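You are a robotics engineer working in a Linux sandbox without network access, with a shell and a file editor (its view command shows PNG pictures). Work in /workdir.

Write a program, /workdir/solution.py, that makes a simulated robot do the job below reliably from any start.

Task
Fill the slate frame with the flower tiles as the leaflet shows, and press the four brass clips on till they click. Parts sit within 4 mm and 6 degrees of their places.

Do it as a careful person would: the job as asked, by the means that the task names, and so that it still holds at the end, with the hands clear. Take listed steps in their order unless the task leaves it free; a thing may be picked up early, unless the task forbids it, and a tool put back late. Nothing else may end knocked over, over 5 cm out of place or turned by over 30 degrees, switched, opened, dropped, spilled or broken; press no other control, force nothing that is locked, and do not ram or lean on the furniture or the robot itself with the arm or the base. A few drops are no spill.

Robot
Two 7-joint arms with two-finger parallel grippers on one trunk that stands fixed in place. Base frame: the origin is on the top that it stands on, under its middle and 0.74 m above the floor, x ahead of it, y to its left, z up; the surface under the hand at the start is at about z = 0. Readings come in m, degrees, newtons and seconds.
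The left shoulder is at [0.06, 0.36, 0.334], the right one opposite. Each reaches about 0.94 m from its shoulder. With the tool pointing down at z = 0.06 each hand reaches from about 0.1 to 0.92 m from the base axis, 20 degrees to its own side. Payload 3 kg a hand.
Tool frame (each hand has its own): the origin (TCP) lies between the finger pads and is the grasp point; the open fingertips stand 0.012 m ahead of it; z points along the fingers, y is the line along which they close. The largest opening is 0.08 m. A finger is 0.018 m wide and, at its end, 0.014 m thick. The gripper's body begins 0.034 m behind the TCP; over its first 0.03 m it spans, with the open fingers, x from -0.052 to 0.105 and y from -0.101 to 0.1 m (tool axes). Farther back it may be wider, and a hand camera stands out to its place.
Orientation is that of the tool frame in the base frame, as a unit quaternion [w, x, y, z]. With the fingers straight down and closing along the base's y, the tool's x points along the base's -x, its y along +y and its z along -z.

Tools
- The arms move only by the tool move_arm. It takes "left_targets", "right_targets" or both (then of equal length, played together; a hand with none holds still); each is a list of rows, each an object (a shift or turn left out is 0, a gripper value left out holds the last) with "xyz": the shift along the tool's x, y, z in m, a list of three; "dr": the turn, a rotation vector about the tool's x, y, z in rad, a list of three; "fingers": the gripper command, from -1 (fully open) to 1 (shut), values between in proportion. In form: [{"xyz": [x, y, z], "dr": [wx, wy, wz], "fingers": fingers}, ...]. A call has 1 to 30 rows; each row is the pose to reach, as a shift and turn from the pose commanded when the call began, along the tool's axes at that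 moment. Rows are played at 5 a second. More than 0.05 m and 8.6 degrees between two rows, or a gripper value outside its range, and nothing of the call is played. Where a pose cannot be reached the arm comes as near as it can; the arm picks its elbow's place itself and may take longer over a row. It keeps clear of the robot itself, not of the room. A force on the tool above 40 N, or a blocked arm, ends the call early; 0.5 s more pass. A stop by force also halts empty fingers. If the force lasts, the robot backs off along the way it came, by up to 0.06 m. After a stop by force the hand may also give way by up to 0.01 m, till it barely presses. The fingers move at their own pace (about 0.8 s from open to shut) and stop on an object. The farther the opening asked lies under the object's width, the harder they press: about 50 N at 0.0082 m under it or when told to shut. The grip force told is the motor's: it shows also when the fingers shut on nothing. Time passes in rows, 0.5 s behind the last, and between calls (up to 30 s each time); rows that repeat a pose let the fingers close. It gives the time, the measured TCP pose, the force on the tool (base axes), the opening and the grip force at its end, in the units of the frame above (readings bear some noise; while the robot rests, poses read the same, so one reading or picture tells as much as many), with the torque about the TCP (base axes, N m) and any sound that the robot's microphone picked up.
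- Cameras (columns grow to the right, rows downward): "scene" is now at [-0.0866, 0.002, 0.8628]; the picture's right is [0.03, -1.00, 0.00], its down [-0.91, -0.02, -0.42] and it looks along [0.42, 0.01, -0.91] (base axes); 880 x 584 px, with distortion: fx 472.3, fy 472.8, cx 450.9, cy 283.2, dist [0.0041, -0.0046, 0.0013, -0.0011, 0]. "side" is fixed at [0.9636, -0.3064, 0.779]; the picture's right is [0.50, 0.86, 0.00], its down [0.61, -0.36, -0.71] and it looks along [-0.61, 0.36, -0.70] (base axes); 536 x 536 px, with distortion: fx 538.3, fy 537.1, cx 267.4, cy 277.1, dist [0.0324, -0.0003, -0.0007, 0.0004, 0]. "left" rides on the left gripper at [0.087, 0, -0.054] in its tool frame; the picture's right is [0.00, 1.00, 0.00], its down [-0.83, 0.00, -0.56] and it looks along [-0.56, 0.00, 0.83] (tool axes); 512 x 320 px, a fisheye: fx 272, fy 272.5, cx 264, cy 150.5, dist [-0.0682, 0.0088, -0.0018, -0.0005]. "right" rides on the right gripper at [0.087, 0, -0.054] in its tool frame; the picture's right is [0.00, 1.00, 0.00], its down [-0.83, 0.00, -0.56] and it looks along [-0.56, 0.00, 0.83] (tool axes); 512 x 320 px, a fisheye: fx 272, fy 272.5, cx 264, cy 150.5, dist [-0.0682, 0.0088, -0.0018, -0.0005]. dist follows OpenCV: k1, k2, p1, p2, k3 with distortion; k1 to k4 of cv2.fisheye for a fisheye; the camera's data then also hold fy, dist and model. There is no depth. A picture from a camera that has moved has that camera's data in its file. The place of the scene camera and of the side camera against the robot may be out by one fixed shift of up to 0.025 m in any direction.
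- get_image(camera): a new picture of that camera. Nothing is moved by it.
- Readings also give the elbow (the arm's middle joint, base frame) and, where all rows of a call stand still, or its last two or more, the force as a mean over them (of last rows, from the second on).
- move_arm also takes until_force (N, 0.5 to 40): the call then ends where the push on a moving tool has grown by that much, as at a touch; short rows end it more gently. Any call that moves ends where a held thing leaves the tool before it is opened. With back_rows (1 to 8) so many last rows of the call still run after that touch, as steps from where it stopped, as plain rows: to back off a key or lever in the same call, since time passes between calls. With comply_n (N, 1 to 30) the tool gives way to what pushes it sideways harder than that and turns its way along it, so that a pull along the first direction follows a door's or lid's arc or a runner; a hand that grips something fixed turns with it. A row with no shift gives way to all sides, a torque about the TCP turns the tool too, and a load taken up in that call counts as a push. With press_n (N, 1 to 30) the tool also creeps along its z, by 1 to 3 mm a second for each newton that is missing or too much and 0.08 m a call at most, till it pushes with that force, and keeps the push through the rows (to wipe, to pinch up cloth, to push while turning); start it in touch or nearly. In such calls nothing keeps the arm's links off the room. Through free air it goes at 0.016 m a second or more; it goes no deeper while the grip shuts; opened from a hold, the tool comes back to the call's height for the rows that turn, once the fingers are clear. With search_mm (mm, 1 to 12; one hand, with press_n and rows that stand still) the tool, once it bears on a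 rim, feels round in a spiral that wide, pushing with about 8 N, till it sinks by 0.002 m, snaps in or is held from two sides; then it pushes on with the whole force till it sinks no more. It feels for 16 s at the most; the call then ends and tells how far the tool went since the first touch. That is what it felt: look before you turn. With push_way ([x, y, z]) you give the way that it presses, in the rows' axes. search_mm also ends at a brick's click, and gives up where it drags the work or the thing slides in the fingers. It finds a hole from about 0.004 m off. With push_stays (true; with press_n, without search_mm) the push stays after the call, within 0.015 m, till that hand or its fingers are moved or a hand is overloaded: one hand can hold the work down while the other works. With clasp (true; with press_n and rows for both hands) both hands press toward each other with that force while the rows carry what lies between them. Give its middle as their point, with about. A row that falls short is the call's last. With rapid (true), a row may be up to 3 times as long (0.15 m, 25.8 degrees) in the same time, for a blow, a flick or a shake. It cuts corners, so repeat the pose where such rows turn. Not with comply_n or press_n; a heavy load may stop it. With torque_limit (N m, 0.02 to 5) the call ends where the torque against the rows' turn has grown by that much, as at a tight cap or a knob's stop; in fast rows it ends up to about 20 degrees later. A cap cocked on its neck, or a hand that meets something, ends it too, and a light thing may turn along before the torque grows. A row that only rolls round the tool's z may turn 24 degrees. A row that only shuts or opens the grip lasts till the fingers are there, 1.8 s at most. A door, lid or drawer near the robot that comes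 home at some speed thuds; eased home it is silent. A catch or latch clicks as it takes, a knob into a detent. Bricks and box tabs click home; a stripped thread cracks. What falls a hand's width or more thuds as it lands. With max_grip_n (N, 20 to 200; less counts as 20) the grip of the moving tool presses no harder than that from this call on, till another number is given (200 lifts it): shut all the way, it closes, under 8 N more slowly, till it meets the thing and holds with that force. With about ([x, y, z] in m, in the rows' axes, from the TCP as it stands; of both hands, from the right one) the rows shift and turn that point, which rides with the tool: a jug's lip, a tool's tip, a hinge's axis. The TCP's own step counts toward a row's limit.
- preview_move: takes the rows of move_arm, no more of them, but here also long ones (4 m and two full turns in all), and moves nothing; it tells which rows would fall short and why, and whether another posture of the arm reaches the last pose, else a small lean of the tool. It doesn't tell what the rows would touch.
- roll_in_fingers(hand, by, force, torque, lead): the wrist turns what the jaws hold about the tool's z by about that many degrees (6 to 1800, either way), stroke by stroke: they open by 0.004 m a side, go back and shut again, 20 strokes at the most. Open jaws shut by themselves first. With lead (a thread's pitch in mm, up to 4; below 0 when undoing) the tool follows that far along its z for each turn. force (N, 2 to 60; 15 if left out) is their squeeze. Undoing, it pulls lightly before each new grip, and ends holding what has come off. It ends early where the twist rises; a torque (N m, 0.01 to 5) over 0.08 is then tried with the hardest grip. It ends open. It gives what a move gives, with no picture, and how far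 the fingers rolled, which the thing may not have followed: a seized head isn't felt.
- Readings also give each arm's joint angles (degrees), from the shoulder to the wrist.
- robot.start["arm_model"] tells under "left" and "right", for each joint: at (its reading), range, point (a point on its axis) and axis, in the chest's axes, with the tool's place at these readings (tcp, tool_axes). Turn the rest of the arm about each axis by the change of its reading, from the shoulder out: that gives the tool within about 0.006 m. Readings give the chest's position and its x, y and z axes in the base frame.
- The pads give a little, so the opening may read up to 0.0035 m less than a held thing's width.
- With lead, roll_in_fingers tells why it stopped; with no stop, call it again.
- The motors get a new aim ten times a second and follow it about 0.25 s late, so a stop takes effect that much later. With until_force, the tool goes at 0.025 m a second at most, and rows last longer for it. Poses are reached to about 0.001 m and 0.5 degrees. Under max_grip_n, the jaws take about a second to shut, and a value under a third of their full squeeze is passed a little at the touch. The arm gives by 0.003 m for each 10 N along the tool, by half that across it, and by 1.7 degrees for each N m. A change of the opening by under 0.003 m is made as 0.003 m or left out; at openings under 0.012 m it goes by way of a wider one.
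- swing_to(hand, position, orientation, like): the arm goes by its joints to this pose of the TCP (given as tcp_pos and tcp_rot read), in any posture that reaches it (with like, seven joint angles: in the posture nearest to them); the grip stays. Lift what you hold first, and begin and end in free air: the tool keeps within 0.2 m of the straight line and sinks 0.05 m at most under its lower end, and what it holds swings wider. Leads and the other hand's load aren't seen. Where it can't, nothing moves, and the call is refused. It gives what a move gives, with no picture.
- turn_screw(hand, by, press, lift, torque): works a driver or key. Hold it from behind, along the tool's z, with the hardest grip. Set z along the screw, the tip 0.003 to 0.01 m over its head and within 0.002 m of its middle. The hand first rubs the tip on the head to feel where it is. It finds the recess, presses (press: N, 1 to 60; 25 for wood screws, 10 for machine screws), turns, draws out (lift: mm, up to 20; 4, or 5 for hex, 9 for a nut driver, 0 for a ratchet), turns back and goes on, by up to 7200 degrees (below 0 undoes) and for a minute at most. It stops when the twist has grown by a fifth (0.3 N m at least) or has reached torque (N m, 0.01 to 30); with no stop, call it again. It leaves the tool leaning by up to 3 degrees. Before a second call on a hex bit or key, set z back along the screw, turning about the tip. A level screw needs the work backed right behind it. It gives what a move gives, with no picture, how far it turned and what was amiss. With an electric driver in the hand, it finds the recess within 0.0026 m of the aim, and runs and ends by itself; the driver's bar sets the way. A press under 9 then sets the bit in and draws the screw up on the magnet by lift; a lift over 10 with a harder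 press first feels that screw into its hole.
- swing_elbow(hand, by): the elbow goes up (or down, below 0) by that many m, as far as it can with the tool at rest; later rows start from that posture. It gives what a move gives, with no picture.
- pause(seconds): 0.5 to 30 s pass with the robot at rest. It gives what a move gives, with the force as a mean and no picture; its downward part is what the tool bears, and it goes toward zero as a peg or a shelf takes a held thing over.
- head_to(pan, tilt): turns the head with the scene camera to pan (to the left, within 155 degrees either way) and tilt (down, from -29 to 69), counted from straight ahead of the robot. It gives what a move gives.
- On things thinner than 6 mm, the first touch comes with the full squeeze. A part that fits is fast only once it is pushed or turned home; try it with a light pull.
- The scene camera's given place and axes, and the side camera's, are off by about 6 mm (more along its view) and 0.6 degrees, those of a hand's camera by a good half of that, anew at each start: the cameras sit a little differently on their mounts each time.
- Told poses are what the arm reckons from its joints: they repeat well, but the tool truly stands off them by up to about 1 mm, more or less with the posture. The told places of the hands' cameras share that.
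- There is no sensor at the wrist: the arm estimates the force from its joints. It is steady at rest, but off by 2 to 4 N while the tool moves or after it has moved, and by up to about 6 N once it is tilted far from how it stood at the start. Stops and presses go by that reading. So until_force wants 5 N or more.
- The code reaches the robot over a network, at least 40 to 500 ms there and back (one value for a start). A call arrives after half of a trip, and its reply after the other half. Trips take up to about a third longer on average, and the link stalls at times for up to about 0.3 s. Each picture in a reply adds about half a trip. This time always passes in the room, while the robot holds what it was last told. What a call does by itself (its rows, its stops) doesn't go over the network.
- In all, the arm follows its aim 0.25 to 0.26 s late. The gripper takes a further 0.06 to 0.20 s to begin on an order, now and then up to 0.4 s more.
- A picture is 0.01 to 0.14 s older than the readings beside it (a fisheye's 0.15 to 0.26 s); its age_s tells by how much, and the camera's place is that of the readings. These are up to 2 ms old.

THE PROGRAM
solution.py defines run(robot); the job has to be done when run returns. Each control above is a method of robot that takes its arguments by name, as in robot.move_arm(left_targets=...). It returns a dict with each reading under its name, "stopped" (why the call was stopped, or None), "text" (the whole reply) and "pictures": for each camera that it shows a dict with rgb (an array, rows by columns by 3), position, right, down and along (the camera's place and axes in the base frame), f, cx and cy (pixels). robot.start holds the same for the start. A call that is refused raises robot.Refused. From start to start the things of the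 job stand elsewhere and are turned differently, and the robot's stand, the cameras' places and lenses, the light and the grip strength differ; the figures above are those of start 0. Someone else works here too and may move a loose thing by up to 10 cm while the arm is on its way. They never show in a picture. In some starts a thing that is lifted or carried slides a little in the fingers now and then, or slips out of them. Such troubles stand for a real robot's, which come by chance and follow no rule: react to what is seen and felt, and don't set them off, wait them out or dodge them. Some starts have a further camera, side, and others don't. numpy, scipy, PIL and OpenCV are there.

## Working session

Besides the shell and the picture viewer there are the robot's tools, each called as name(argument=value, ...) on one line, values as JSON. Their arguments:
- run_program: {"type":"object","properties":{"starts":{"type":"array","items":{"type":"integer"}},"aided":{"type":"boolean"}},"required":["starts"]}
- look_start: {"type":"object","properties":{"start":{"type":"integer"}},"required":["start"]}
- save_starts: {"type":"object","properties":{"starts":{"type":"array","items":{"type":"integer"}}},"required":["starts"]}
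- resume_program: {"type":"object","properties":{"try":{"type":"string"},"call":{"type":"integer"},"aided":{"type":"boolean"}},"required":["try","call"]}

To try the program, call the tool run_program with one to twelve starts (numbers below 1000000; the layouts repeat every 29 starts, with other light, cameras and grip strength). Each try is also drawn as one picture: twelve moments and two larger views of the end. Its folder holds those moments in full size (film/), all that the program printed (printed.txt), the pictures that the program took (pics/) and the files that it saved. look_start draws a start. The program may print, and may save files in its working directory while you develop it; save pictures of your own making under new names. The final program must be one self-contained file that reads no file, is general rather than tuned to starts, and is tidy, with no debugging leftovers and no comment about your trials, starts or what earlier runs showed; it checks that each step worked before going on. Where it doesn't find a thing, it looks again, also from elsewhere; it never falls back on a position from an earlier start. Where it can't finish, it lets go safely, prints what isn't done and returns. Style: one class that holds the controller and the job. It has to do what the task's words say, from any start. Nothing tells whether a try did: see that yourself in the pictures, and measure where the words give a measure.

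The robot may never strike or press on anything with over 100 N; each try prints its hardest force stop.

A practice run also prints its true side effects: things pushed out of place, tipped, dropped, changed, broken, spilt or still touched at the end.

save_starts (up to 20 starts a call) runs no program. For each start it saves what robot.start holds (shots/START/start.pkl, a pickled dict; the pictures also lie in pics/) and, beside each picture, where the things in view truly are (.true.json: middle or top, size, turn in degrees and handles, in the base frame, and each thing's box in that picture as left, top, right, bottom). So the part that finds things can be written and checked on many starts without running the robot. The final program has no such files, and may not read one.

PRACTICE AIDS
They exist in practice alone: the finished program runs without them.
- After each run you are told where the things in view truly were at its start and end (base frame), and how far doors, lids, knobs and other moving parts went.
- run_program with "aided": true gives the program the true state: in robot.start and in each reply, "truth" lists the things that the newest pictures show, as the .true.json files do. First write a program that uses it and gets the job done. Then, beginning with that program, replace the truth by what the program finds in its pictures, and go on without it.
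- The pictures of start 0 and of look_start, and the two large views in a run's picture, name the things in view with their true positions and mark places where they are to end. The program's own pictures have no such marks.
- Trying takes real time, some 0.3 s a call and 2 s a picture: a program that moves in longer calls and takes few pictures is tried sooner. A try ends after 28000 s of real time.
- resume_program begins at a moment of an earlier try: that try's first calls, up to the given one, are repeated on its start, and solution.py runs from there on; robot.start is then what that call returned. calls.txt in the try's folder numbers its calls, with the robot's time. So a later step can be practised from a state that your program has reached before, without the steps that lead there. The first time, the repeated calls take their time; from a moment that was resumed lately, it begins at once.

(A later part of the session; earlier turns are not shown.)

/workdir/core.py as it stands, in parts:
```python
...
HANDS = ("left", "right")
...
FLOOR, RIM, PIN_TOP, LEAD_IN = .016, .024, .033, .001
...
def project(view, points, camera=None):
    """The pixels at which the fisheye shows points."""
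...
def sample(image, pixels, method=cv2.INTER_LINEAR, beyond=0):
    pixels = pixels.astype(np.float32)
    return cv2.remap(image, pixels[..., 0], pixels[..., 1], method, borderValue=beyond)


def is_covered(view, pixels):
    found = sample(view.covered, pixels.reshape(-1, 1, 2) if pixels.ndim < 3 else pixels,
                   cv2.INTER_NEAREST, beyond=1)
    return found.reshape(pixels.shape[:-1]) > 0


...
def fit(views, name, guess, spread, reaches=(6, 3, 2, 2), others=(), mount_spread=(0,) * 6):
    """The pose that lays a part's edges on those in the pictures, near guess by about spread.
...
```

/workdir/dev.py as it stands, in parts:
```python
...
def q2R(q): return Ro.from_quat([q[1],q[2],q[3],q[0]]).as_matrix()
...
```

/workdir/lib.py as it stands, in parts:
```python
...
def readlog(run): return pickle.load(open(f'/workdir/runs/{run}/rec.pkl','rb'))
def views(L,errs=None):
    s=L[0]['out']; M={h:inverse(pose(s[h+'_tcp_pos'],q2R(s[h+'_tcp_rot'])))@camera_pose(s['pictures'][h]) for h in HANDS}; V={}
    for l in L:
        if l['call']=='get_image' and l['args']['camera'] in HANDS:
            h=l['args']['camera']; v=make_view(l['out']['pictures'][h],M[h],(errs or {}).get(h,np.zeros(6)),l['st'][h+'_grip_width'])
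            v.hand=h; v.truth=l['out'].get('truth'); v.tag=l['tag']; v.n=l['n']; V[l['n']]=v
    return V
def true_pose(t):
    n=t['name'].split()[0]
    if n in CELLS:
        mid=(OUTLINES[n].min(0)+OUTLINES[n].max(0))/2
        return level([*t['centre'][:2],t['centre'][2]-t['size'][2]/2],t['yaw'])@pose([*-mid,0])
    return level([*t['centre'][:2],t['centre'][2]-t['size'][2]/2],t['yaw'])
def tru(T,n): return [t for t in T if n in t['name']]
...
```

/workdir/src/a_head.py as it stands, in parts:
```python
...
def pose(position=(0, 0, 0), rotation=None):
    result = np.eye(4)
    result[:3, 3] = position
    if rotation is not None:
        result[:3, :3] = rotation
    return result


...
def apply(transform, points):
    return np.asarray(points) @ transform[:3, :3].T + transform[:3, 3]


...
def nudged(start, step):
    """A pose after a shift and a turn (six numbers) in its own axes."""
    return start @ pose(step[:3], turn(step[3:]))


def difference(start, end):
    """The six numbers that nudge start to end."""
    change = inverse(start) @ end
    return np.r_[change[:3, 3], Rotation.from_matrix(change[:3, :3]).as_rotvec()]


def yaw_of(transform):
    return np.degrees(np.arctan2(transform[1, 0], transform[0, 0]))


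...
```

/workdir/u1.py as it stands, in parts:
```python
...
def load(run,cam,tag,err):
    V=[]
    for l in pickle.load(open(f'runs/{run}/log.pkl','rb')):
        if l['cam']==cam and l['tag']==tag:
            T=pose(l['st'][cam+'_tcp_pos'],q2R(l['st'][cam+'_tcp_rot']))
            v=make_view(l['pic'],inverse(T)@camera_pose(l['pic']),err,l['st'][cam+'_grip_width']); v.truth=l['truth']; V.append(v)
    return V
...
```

```bash
cd /workdir && cat rec.py lib.py show.py solution.py
```

```text
import pickle,numpy as np
class Rec:
    """records every call; dev only"""
    def __init__(s,robot):
        s.r=robot; s.start=robot.start; s.Refused=robot.Refused; s.log=[]; s.st=dict(robot.start); s.tag=''; s.truth=robot.start.get('truth'); s.txt=open('trace.txt','w'); s.n=0
        s.log.append(dict(call='start',out=dict(robot.start),tag='',n=0))
    def say(s,*a):
        print(*a,file=s.txt,flush=True)
    def __getattr__(s,name):
        def f(**k):
            s.n+=1
            try: o=getattr(s.r,name)(**k)
            except s.Refused as e:
                s.say(s.n,name,'REFUSED',str(e)[:200]); raise
            if o.get('truth'): s.truth=o['truth']
            if name not in('get_image','preview_move'):
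                s.st.update(o)
                h=k.get('hand') or ('left' if 'left_targets' in k else 'right')
                extra=[l for l in o['text'].split('\n') if not l.startswith(('time_s','left_','right_','chest','head','left joints','right joints','truth'))]
                s.say(s.n,o['time_s'],name[:5],h[0],o[h+'_tcp_pos'],'F',o[h+'_contact_force'],'w',o[h+'_grip_width'],o[h+'_grasp_force'],{a:b for a,b in k.items() if a not in('left_targets','right_targets','hand','position','orientation','like')} or '',' | '.join(extra)[:300])
            s.log.append(dict(call=name,args=k,out=o,tag=s.tag,n=s.n,st={a:b for a,b in s.st.items() if a not in('pictures','truth','text','arm_model')}))
            return o
        return f
    def save(s): pickle.dump(s.log,open('rec.pkl','wb'))
import pickle,time,sys
from core import *
from dev import q2R
np.set_printoptions(precision=2,suppress=True,linewidth=200)
U=np.array([1e3]*3+[57.3]*3)
def readlog(run): return pickle.load(open(f'/workdir/runs/{run}/rec.pkl','rb'))
def views(L,errs=None):
    s=L[0]['out']; M={h:inverse(pose(s[h+'_tcp_pos'],q2R(s[h+'_tcp_rot'])))@camera_pose(s['pictures'][h]) for h in HANDS}; V={}
    for l in L:
        if l['call']=='get_image' and l['args']['camera'] in HANDS:
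            h=l['args']['camera']; v=make_view(l['out']['pictures'][h],M[h],(errs or {}).get(h,np.zeros(6)),l['st'][h+'_grip_width'])
            v.hand=h; v.truth=l['out'].get('truth'); v.tag=l['tag']; v.n=l['n']; V[l['n']]=v
    return V
def true_pose(t):
    n=t['name'].split()[0]
    if n in CELLS:
        mid=(OUTLINES[n].min(0)+OUTLINES[n].max(0))/2
        return level([*t['centre'][:2],t['centre'][2]-t['size'][2]/2],t['yaw'])@pose([*-mid,0])
    return level([*t['centre'][:2],t['centre'][2]-t['size'][2]/2],t['yaw'])
def tru(T,n): return [t for t in T if n in t['name']]
def overlay(v,results,Z=3,gain=1.,amp=10):
    im=cv2.resize(np.clip(v.rgb*gain,0,255).astype('u1'),None,fx=Z,fy=Z,interpolation=cv2.INTER_CUBIC)[:,:,::-1].copy()
    for r in results:
        for e in r.edges:
            if e.view is v:
                res=((project(v,apply(r.pose,e.local),nudged(v.camera,r.mount))-e.pixels)*e.across).sum(1)
                for p,a,b in zip(e.pixels,e.across,res):
                    p=(p+.5)*Z-.5; cv2.circle(im,tuple(np.rint(p).astype(int)),1,(0,255,0),-1); cv2.line(im,tuple(np.rint(p).astype(int)),tuple(np.rint(p+a*b*amp).astype(int)),(0,0,255),1)
    return im
import sys,pickle,cv2,numpy as np
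run=sys.argv[1]; L=pickle.load(open(f'runs/{run}/rec.pkl','rb'))
P={l['n']:l for l in L if l['call']=='get_image'}
if len(sys.argv)==2: print([(n,l['tag']) for n,l in P.items()]); sys.exit()
I=[]
for n in map(int,sys.argv[2:]):
    n=min(P,key=lambda k:abs(k-n)); p=list(P[n]['out']['pictures'].values())[0]
    im=cv2.resize(p['rgb'],(512,320))[:,:,::-1].copy(); cv2.putText(im,f"{n} {P[n]['tag']}",(4,16),0,.5,(255,255,255),1); I.append(im)
c=min(3,len(I))
while len(I)%c: I.append(0*I[0])
cv2.imwrite('v/a.png',np.vstack([np.hstack(I[i:i+c]) for i in range(0,len(I),c)]))
import sys; sys.path.insert(0,'/workdir')
from lib import *
from rec import Rec
def run(robot):
    f=TileFitter(robot); out=[]; rng=np.random.default_rng(0)
    for h in HANDS: f.move(h,raised(f.tool(h),max(0,.34-f.tool(h)[2,3])),.04)
    f.park('left'); h='right'; f.travel(h,pose([.35,-.1,.15],pointing(40))); O=f.obstacles(h); n=0
    while n<420:
        zone=n%3
        p=[rng.uniform(.14,.3),(rng.uniform(.15,.5),rng.uniform(-.15,.15),rng.uniform(-.55,-.2))[zone],rng.choice([.03,.09])]
        lean=rng.choice([0,0,12,-12,24,-24,36,45]); yaw=rng.uniform(-180,180); T=pose(p,pointing(yaw,lean)); q=posture(f.arms[h],T)
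        if q is None: continue
        c=f.clearance(h,q,O,.045)
        if not -.01<c<.06: continue
        n+=1; d=difference(f.tool(h),T)
        t=robot.preview_move(right_targets=[{'xyz':list(d[:3]),'dr':list(d[3:])}])['text']
        out.append((zone,p,yaw,lean,q,c,t))
    pickle.dump((out,f.readings,robot.start['arm_model']),open('orc.pkl','wb'))
```

View /workdir/start0/pics/000_scene.png

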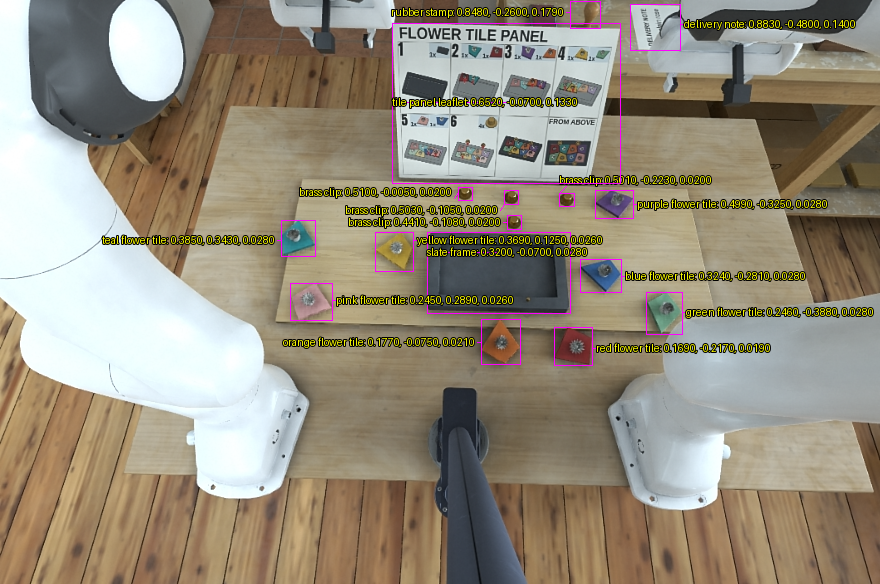

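```bash
cd /workdir && cat u9.py && cat t6.py && python3 show.py 014_start6 && python3 show.py 013_start1 && python3 show.py 012_start0 && python3 show.py 011_start0; python3 - <<'E'
import json
print(json.dumps(json.load(open('/workdir/shots/0/pics/000_scene.true.json')))[:2500])
E
```

```text
from lib import *
import glob
COL=dict(red=(0,0,200),teal=(150,150,0),orange=(0,120,255),purple=(160,0,120),green=(60,180,60),yellow=(0,200,220),blue=(220,60,0),pink=(190,150,255),frame=(40,40,40),paper=(255,255,255),wood=(120,150,170))
I=[]
for run in sorted(glob.glob('runs/014*')):
    run=run[5:]; L=readlog(run); V=[v for v in views(L).values() if v.tag=='survey']; T=L[0]['out']['truth']; feet=[]; good={}; bad=[]; row=[]; t0=time.time()
    for v in V:
        fl=top_view(v); w=wood_tint(fl); M=surfaces(fl,w); feet+=list(leaflet_foot(fl,M))
        im=np.zeros((560,560,3),'u1')+100
        for n,c in COL.items(): im[M[n]]=c
        row.append(im[430:130:-1,::-1])
        for n in OUTLINES:
            for P in sightings(fl,M,n):
                p,m=P[0]; tt=tru(T,{'frame':'slate'}.get(n,n)); g=min((true_pose(t) for t in tt),key=lambda g:apart(g,p))
                dy=(yaw_of(inverse(g)@p)+90*(1+(n!='frame')))%(180*(1+(n!='frame')))-90*(1+(n!='frame')) if n!='clip' else 0
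                if apart(g,p)<.02: good.setdefault(n,[]).append('%.1f/%d/%d'%(m*1e3,apart(g,p)*1e3,dy))
                else: bad.append((n,'%.1f'%(m*1e3),p[:2,3]))
    print(run,'%.1fs'%(time.time()-t0),w,'foot %.3f'%np.percentile(feet,10),'true %.3f'%(tru(T,'leaflet')[0]['centre'][0]-.0965)); print('  ',' '.join(f"{n}:{','.join(a)}" for n,a in good.items())); print('   BAD',bad)
    I.append(np.hstack(row))
cv2.imwrite('v/a.png',cv2.resize(np.vstack(I[:4]),None,fx=.7,fy=.7))
from vis import *; import pickle
C=pickle.load(open('cal.pkl','rb'))
I=[]
run,cam='007_start26','left'
def rect(v,o,R,X,Y,z): return v.sample(v.rgb,v.project(o+np.dstack([X,Y,0*X+z])@R.T),cv2.INTER_CUBIC)
rows=[]
for run,cam in(('008_start7','right'),('008_start3','left')):
    x=C[run,cam]; V=load(run,cam,['frame']); R=rot(np.r_[x[13:15],0])@rot(np.r_[0,0,x[15]])
    for v in V:v.fix(x[:10])
    X,Y=np.meshgrid(np.arange(-100,100)/1e4,-np.arange(-100,100)/1e4)
    I=[]
    for z in(.024,.033):
      for a,b in((-56,64),(56,64),(-56,-64),(56,-64)):
        ims=[]
        for v in V:
            u=np.rint(v.project(x[10:13]+R@[a/1e3,b/1e3,z])).astype(int)
            if 0<u[0]<512 and 0<u[1]<320 and not v.mask[u[1],u[0]]: ims.append(rect(v,x[10:13],R,X+a/1e3,Y+b/1e3,z))
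        im=np.clip(np.mean(ims,0)*1.5,0,255).astype('u1'); cv2.circle(im,(100,100),30,(0,255,0),1); I.append(im)
    rows.append(np.hstack(I))
# clip
I=[]
run,cam='008_start3','right'; V=load(run,cam,['clip']); x=C[run,cam]
for v in V:v.fix(x[:10])
for k in (0,2,4):
    v=V[k]; o=np.array([.44,-.016,.012]); u=v.project(o+[0,0,.006]).astype(int)-50
    im=cv2.resize(v.rgb[u[1]:u[1]+100,u[0]:u[0]+100],None,fx=4,fy=4,interpolation=cv2.INTER_CUBIC)
    t=np.linspace(0,2*np.pi,40)
    for r,z in((.015,0),(.015,.002),(.008,.016)):
        for p in v.project(o+np.c_[r*np.cos(t),r*np.sin(t),0*t+z]): cv2.circle(im,tuple(np.rint((p-u+.5)*4-.5).astype(int)),1,(0,0,255),-1)
    I.append(im)
I.append(np.zeros((400,400,3),'u1'))
rows.append(np.hstack(I))
# floor texture
I=[]
for run,cam in(('008_start7','right'),('008_start3','right')):
    x=C[run,cam]; V=load(run,cam,['frame']); R=rot(np.r_[x[13:15],0])@rot(np.r_[0,0,x[15]])
    X,Y=np.meshgrid(np.arange(-400,400)/3.6e3,-np.arange(-200,200)/3.6e3); A=[]
    for v in V[:7]:
        v.fix(x[:10]); g=np.log(rect(v,x[10:13],R,X,Y,.016).mean(2)+1.); A.append(cv2.GaussianBlur(g,(0,0),3)-cv2.GaussianBlur(g,(0,0),25))
    I.append(np.repeat(np.clip(128+np.median(A,0)*4000,0,255).astype('u1')[...,None],3,2))
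rows.append(np.hstack(I))
cv2.imwrite('v/a.png',np.vstack(rows)[:,:,::-1])
[(5, 'survey'), (7, 'survey'), (10, 'survey'), (12, 'survey')]
[(4, 'survey'), (6, 'survey'), (9, 'survey2'), (11, 'cal'), (13, 'cal'), (15, 'cal'), (17, 'frame'), (19, 'frame'), (21, 'frame'), (23, 'frame'), (26, 'blue'), (28, 'blue'), (30, 'blue'), (33, 'orange'), (35, 'orange'), (37, 'orange'), (40, 'yellow'), (42, 'yellow'), (44, 'yellow'), (47, 'purple'), (49, 'purple'), (51, 'purple'), (55, 'cal'), (57, 'cal'), (59, 'cal'), (61, 'cal'), (63, 'frame'), (65, 'frame'), (67, 'frame'), (69, 'frame'), (72, 'teal'), (74, 'teal'), (76, 'teal')]
[(5, ''), (7, ''), (9, ''), (11, ''), (13, ''), (15, ''), (18, ''), (22, ''), (26, ''), (30, ''), (34, ''), (38, ''), (43, ''), (45, ''), (48, ''), (52, ''), (56, ''), (60, ''), (64, ''), (68, ''), (72, ''), (76, ''), (80, ''), (86, '')]
[(5, ''), (7, ''), (9, ''), (11, ''), (13, ''), (16, ''), (20, ''), (24, ''), (28, ''), (32, ''), (36, ''), (41, ''), (43, ''), (46, ''), (50, ''), (54, ''), (58, ''), (62, ''), (66, ''), (70, ''), (74, ''), (78, ''), (84, ''), (86, ''), (91, ''), (94, ''), (98, ''), (102, ''), (106, ''), (110, ''), (114, ''), (118, ''), (123, ''), (126, '')]
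{"time_s": 0.0, "things": [{"name": "slate frame", "centre": [0.32, -0.07, 0.028], "size": [0.268, 0.16, 0.033], "yaw": -90.0, "tilt": 0, "foot_top_z": [0.012, 0.045], "box": [427, 232, 570, 313]}, {"name": "green flower tile", "centre": [0.246, -0.388, 0.028], "size": [0.062, 0.063, 0.032], "yaw": 119.0, "tilt": 0, "foot_top_z": [0.012, 0.044], "box": [646, 292, 682, 334]}, {"name": "yellow flower tile", "centre": [0.369, 0.125, 0.026], "size": [0.074, 0.063, 0.029], "yaw": -125.0, "tilt": 0, "foot_top_z": [0.012, 0.041], "box": [375, 232, 413, 271]}, {"name": "blue flower tile", "centre": [0.324, -0.281, 0.028], "size": [0.068, 0.062, 0.032], "yaw": 29.0, "tilt": 0, "foot_top_z": [0.012, 0.044], "box": [580, 259, 621, 292]}, {"name": "pink flower tile", "centre": [0.245, 0.289, 0.026], "size": [0.062, 0.062, 0.029], "yaw": 37.0, "tilt": 0, "foot_top_z": [0.012, 0.041], "box": [290, 283, 332, 320]}, {"name": "red flower tile", "centre": [0.169, -0.217, 0.019], "size": [0.062, 0.064, 0.029], "yaw": -114.0, "tilt": 12, "foot_top_z": [-0.004, 0.041], "box": [554, 327, 592, 365]}, {"name": "teal flower tile", "centre": [0.385, 0.343, 0.028], "size": [0.07, 0.063, 0.032], "yaw": -144.0, "tilt": 0, "foot_top_z": [0.012, 0.044], "box": [281, 220, 315, 256]}, {"name": "orange flower tile", "centre": [0.177, -0.075, 0.021], "size": [0.068, 0.063, 0.029], "yaw": 137.0, "tilt": 10, "foot_top_z": [-0.002, 0.043], "box": [481, 319, 520, 364]}, {"name": "purple flower tile", "centre": [0.499, -0.325, 0.028], "size": [0.061, 0.057, 0.032], "yaw": 143.0, "tilt": 0, "foot_top_z": [0.012, 0.044], "box": [595, 190, 633, 218]}, {"name": "brass clip", "centre": [0.441, -0.108, 0.02], "size": [0.03, 0.03, 0.016], "yaw": -125.0, "tilt": 0, "foot_top_z": [0.012, 0.028], "box": [507, 215, 521,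 229]}, {"name": "brass clip", "centre": [0.51, -0.005, 0.02], "size": [0.03, 0.03, 0.016], "yaw": -92.0, "tilt": 0, "foot_top_z": [0.012, 0.028], "box": [458, 187, 472, 200]}, {"name": "brass clip", "centre": [0.501, -0.223, 0.02], "size": [0.03, 0.03, 0.016], "yaw": 124.0, "tilt": 0, "foot_top_z": [0.012, 0.028], "box": [559, 193, 574, 206]}, {"name": "brass clip", "centre": [0.503, -0.105, 0.02], "size": [0.03, 0.03, 0.016], "yaw": -64.0, "tilt": 0, "foot_top_z": [0.012, 0.028], "box": [504, 190, 518, 204]}, {"name": "tile panel leaflet", "centre": [0.652, -0.07, 0.133], "size": [0.42, 0.193, 0.265], "yaw": -90.0, "tilt": 0, "foot_top_z": [0.0, 0.265], "box": [392, 23, 620, 183]}, {"name"
```

```bash
cd /workdir && python3 - <<'E'
import json,glob
for s in range(29):
    T={}
    for f in glob.glob(f'shots/{s}/pics/*.true.json'):
        for t in json.load(open(f))['things']: T.setdefault(t['name'],t)
    f=T['slate frame']; l=T.get('tile panel leaflet')
    if abs(f['yaw']+90)>1 or abs(f['centre'][0]-.32)>.002: print(s,f['centre'],f['yaw'],f['tilt'],l['centre'],l['yaw'])
E
cat > w1.py <<'E'
from lib import *
I=[]
for run in ('013_start1','013_start2','013_start4','013_start24'):
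    L=readlog(run); V=views(L); g=true_pose(tru(L[0]['out']['truth'],'slate')[0]); row=[]
    for h in HANDS:
        W=[v for v in V.values() if v.hand==h and v.tag=='cal']
        if not W: row.append(np.zeros((168,336),'u1')); continue
        r=fit(W,'frame',g,[.01,.01,.0005,.15,.15,.05],(14,8,4,2.5,2.5),mount_spread=[.004]*3+[.008]*3)
        X,Y=np.meshgrid(np.arange(-112,112)/1e3,-np.arange(-56,56)/1e3); A=[]
        for v in W:
            px=project(v,apply(r.pose,np.dstack([X,Y,0*X+FLOOR])),nudged(v.camera,r.mount)); a=np.log(sample(v.rgb,px).mean(2)+1)
            a=cv2.GaussianBlur(a,(0,0),1.5)-cv2.GaussianBlur(a,(0,0),7); a[is_covered(v,px)]=np.nan; A.append(a)
        row.append(cv2.resize(np.clip(128+np.nan_to_num(np.nanmedian(A,0))*5000,0,255).astype('u1'),None,fx=1.5,fy=1.5))
        print(run,h,len(W),r.support,yaw_of(g))
    I.append(np.hstack(row))
cv2.imwrite('v/a.png',cv2.resize(np.vstack(I),None,fx=1.5,fy=1.5))
E
python3 w1.py 2>&1 | grep -v Warn
```

```text
1 [0.271, -0.121, 0.027] -178.0 1 [0.659, -0.153, 0.133] -91.0
4 [0.307, -0.082, 0.028] -90.0 0 [0.651, -0.035, 0.133] -88.0
5 [0.302, -0.068, 0.028] -92.0 0 [0.658, -0.074, 0.133] -89.0
6 [0.296, -0.16, 0.027] -180.0 1 [0.657, -0.159, 0.133] -90.0
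7 [0.311, 0.117, 0.028] -91.0 0 [0.657, 0.15, 0.133] -90.0
8 [0.263, -0.201, 0.027] 167.0 1 [0.658, -0.117, 0.133] -91.0
9 [0.314, -0.077, 0.028] -90.0 0 [0.651, -0.088, 0.133] -91.0
10 [0.229, -0.145, 0.027] 174.0 1 [0.652, -0.12, 0.133] -90.0
13 [0.222, 0.02, 0.027] -178.0 1 [0.645, 0.002, 0.133] -91.0
14 [0.242, -0.167, 0.027] 167.0 1 [0.657, -0.173, 0.133] -90.0
21 [0.21, -0.138, 0.027] 3.0 1 [0.652, -0.138, 0.133] -90.0
22 [0.24, -0.15, 0.028] 119.0 0 [0.658, -0.123, 0.133] -89.0
24 [0.206, -0.07, 0.026] -87.0 8 [0.652, -0.07, 0.133] -90.0
25 [0.268, -0.016, 0.027] -176.0 1 [0.658, -0.089, 0.133] -89.0
013_start1 left 4 0.857429718875502 -178.0
013_start1 right 3 0.8673469387755102 -178.0
013_start2 left 4 0.7749546279491834 -90.0
013_start2 right 4 0.7318840579710145 -90.0
013_start4 left 4 0.976491862567812 -90.0
013_start4 right 4 0.9764065335753176 -90.0
013_start24 left 4 0.9097744360902256 -87.0
013_start24 right 3 0.8026315789473685 -87.0
```

View /workdir/v/a.png

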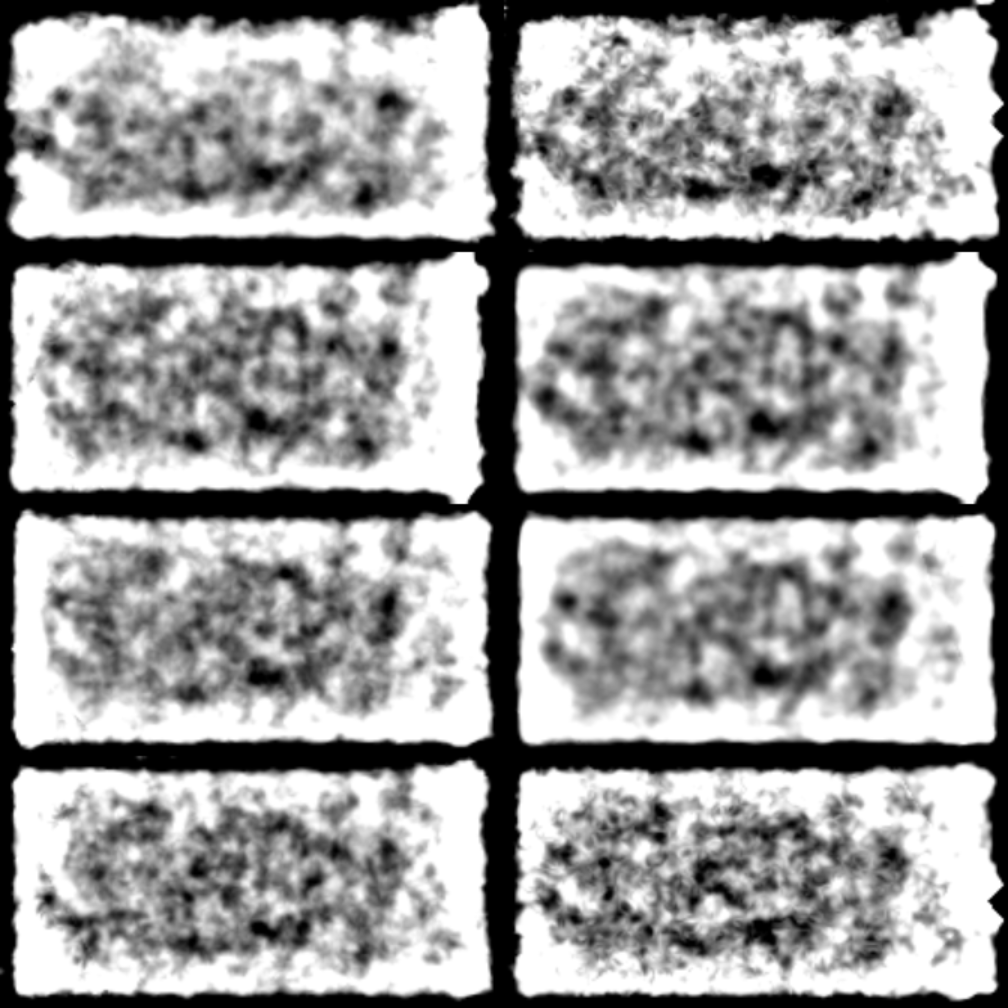

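```bash
cd /workdir && python3 - <<'E'
from lib import *
L=readlog('012_start0'); cmd=None
for l in L[1:]:
    if l['call'] in('get_image','preview_move'): continue
    a=l['args']; h=a.get('hand') or ('left' if 'left_targets' in a else 'right'); st=l['st']
    M=pose(st[h+'_tcp_pos'],q2R(st[h+'_tcp_rot']))
    if l['call']=='swing_to': cmd=pose(a['position'],q2R(a['orientation'])); s='swing'
    elif cmd is not None:
        r=a[h+'_targets'][-1]; st6=np.r_[r.get('xyz',[0]*3),r.get('dr',[0]*3)]; cmd=nudged(cmd,st6); s=str((st6*U).round(1))
    else: continue
    print(l['n'],h[0],s,'err',difference(cmd,M)*U,(l['out']['stopped'] or '')[:30],st[h+'_contact_force'])
    if l['out']['stopped']: cmd=M
    if l['n']>62: break
E
```

```text
3 l swing err [-0.41 -0.3   0.3  -0.06 -0.15  0.35]  [0.3, -0.6, -0.9]
4 r swing err [ 0.12 -0.1  -0.08  0.12 -0.02 -0.1 ]  [0.9, 1.4, -0.9]
6 r swing err [-0.15  0.09 -0.03 -0.08  0.02 -0.14]  [-0.8, -0.3, 1.1]
8 r swing err [ 0.05  0.39  0.21 -0.06  0.16 -0.12]  [-0.3, -0.9, 0.6]
10 r swing err [-0.01 -0.25  0.51 -0.13  0.06  0.02]  [-0.6, 1.1, 0.7]
12 r swing err [ 0.16  0.09  0.5   0.06 -0.1  -0.16]  [-0.7, -0.8, -0.3]
14 r swing err [ 0.09 -0.22  0.2   0.02 -0.26 -0.  ]  [-0.8, -0.8, -0.4]
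16 r [ 0.4  1.7 49.8 -0.   0.3  0. ] err [ 0.16  0.07  0.36  0.36  0.07 -0.  ]  [-0.3, 0.7, 2.7]
17 r [0. 0. 0. 0. 0. 0.] err [-0.07 -0.14 -0.84 -0.06  0.1  -0.1 ]  [-0.3, -0.6, 3.6]
19 r [0. 0. 0. 0. 0. 0.] err [ 0.36 -0.39 -0.24 -0.16  0.04 -0.1 ]  [-2.2, 0.6, 0.0]
20 r [-0.5  0.1  4.4  0.2 -0.3  0.1] err [ 0.34 -0.24  0.22  0.2   0.11 -0.1 ]  [-1.6, 1.1, 0.8]
21 r [0. 0. 0. 0. 0. 0.] err [-1.33  0.48 -4.98 -0.08 -0.31 -0.2 ]  [-2.4, -0.5, 10.3]
23 r [0. 0. 0. 0. 0. 0.] err [-1.14  0.6  -5.48 -0.08 -0.31 -0.2 ]  [0.0, 1.9, -0.6]
24 r [ 1.6 -1.   9.2 -0.1  0.4  0.1] err [ 0.29 -0.22  0.39 -0.21  0.14  0.21]  [-0.8, -0.3, 2.7]
25 r [0. 0. 0. 0. 0. 0.] err [ 0.2  -0.17  0.19 -0.21  0.14  0.21]  [-0.6, -0.2, 2.7]
27 r [0. 0. 0. 0. 0. 0.] err [ 0.25 -0.09  0.29 -0.21  0.14  0.21]  [-0.8, -0.4, 2.7]
28 r [-1.4  0.7 -1.8  0.1 -0.5 -0.4] err [-0.09  0.11 -0.26 -0.14 -0.21  0.05]  [0.2, -0.2, -0.7]
29 r [0. 0. 0. 0. 0. 0.] err [-0.04  0.19 -0.16 -0.14 -0.21  0.05]  [0.0, -0.1, -0.7]
31 r [0. 0. 0. 0. 0. 0.] err [-0.04  0.19 -0.16 -0.14 -0.21  0.05]  [0.2, -0.1, -0.7]
32 r [ 0.3 -0.3  4.4 -0.1  0.4  0.2] err [ 0.49  0.36  0.31  0.21 -0.14 -0.21]  [-0.7, 0.2, 1.8]
33 r [0. 0. 0. 0. 0. 0.] err [ 0.49  0.36  0.31  0.21 -0.14 -0.21]  [-1.0, 0.1, 2.2]
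35 r [0. 0. 0. 0. 0. 0.] err [ 0.49  0.36  0.31  0.21 -0.14 -0.21]  [-0.8, 0.3, 1.7]
36 r [-0.6 -0.1  2.5 -0.4 -0.1  0.3] err [-0.05  0.21 -0.34  0.14  0.21  0.2 ]  [-0.7, 0.3, 0.4]
37 r [0. 0. 0. 0. 0. 0.] err [-0.13  0.26 -0.34  0.04  0.16  0.2 ]  [-0.6, 0.3, 0.4]
39 r [0. 0. 0. 0. 0. 0.] err [-0.13  0.26 -0.34  0.04  0.16  0.2 ]  [-0.7, 0.3, 0.4]
40 r [ 0.6  0.1 -0.4  0.2 -0.3 -0.4] err [-0.04  0.22 -0.08  0.06 -0.1  -0.05]  [-0.3, -0.6, -0.1]
41 r [0. 0. 0. 0. 0. 0.] err [ 0.14  0.34 -0.58  0.06 -0.1   0.1 ]  [-0.2, 0.2, -0.2]
42 r [ -0.3  -0.  -70.    0.    0.    0. ] err [ 0.5  -0.18 -0.39  0.06 -0.1  -0.05]  [-0.3, 0.0, -0.7]
44 r swing err [-0.01 -0.02 -0.57 -0.01 -0.2   0.17]  [1.5, 1.1, -0.6]
46 r [ 3.3 -2.1 35.9  0.2  0.2 -0.9] err [-0.04 -0.26  0.37 -0.01 -0.18 -0.23]  [-0.1, -0.3, 0.1]
47 r [-0.1  0.3 -0.9  0.  -0.   0.4] err [ 0.02 -0.42  0.29 -0.01 -0.16 -0.05]  [-0.4, 0.6, 0.0]
49 r [ 0.2  0.3 18.1  0.  -0.  -0.2] err [-0.68 -0.09 -3.09 -0.01 -0.14  0.13] stopped in row 7 (right hand): [0.3, -0.9, 0.6]
50 r [  0.2   1.5 -14.6   0.   -0.   -0.2] err [ 0.62  0.32  0.71 -0.17  0.17  0.18]  [-1.4, -0.6, -1.5]
51 r [-0.6 -0.3 -0.7  0.2 -0.2 -0.2] err [ 0.05  0.37  0.25  0.22  0.3  -0.22]  [0.1, -1.1, -1.0]
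53 r [ 0.8  0.2 18.5 -0.4 -0.1  0.4] err [ 0.56  0.18 -2.94  0.05  0.47 -0.04] stopped in row 7 (right hand): [0.1, -0.2, 1.1]
54 r [ -0.7   0.5 -14.8   0.2  -0.2  -0.2] err [ 0.47 -0.11 -0.48 -0.07 -0.23  0.02]  [-0.3, 0.8, -1.2]
55 r [-0.5  0.1  0.5  0.1  0.2 -0. ] err [ 0.15 -0.31  0.35 -0.13 -0.46 -0.13]  [-0.3, -0.7, -0.2]
57 r [ 0.6  0.3 17.2  0.1  0.2  0.1] err [-0.63 -0.46 -3.02 -0.22 -0.36 -0.28]  [0.3, 1.2, 4.9]
58 r [  0.4   0.6 -14.6   0.1  -0.1   0.1] err [ 0.33  0.37  0.39  0.17 -0.24 -0.1 ]  [-0.1, 0.7, -1.2]
59 r [-0.9 -0.9 -3.4 -0.4 -0.1 -0.2] err [-0.35 -0.09  0.02  0.09 -0.14  0.07]  [-0.1, -0.4, -0.4]
61 r [ 0.9  0.6 18.4  0.1 -0.1 -0.2] err [-0.78 -0.05 -2.95 -0.08 -0.13 -0.24] stopped in row 7 (right hand): [-0.1, 0.9, 0.9]
62 r [  0.1   0.3 -15.    0.2  -0.    0.3] err [ 0.45  0.09  0.02 -0.    0.02  0.18]  [-0.7, 0.6, -0.9]
63 r [-0.5 -0.1 -0.   0.  -0.  -0.2] err [ 0.82  0.08  0.04 -0.08 -0.05  0.35]  [-0.5, 0.3, -0.7]
```

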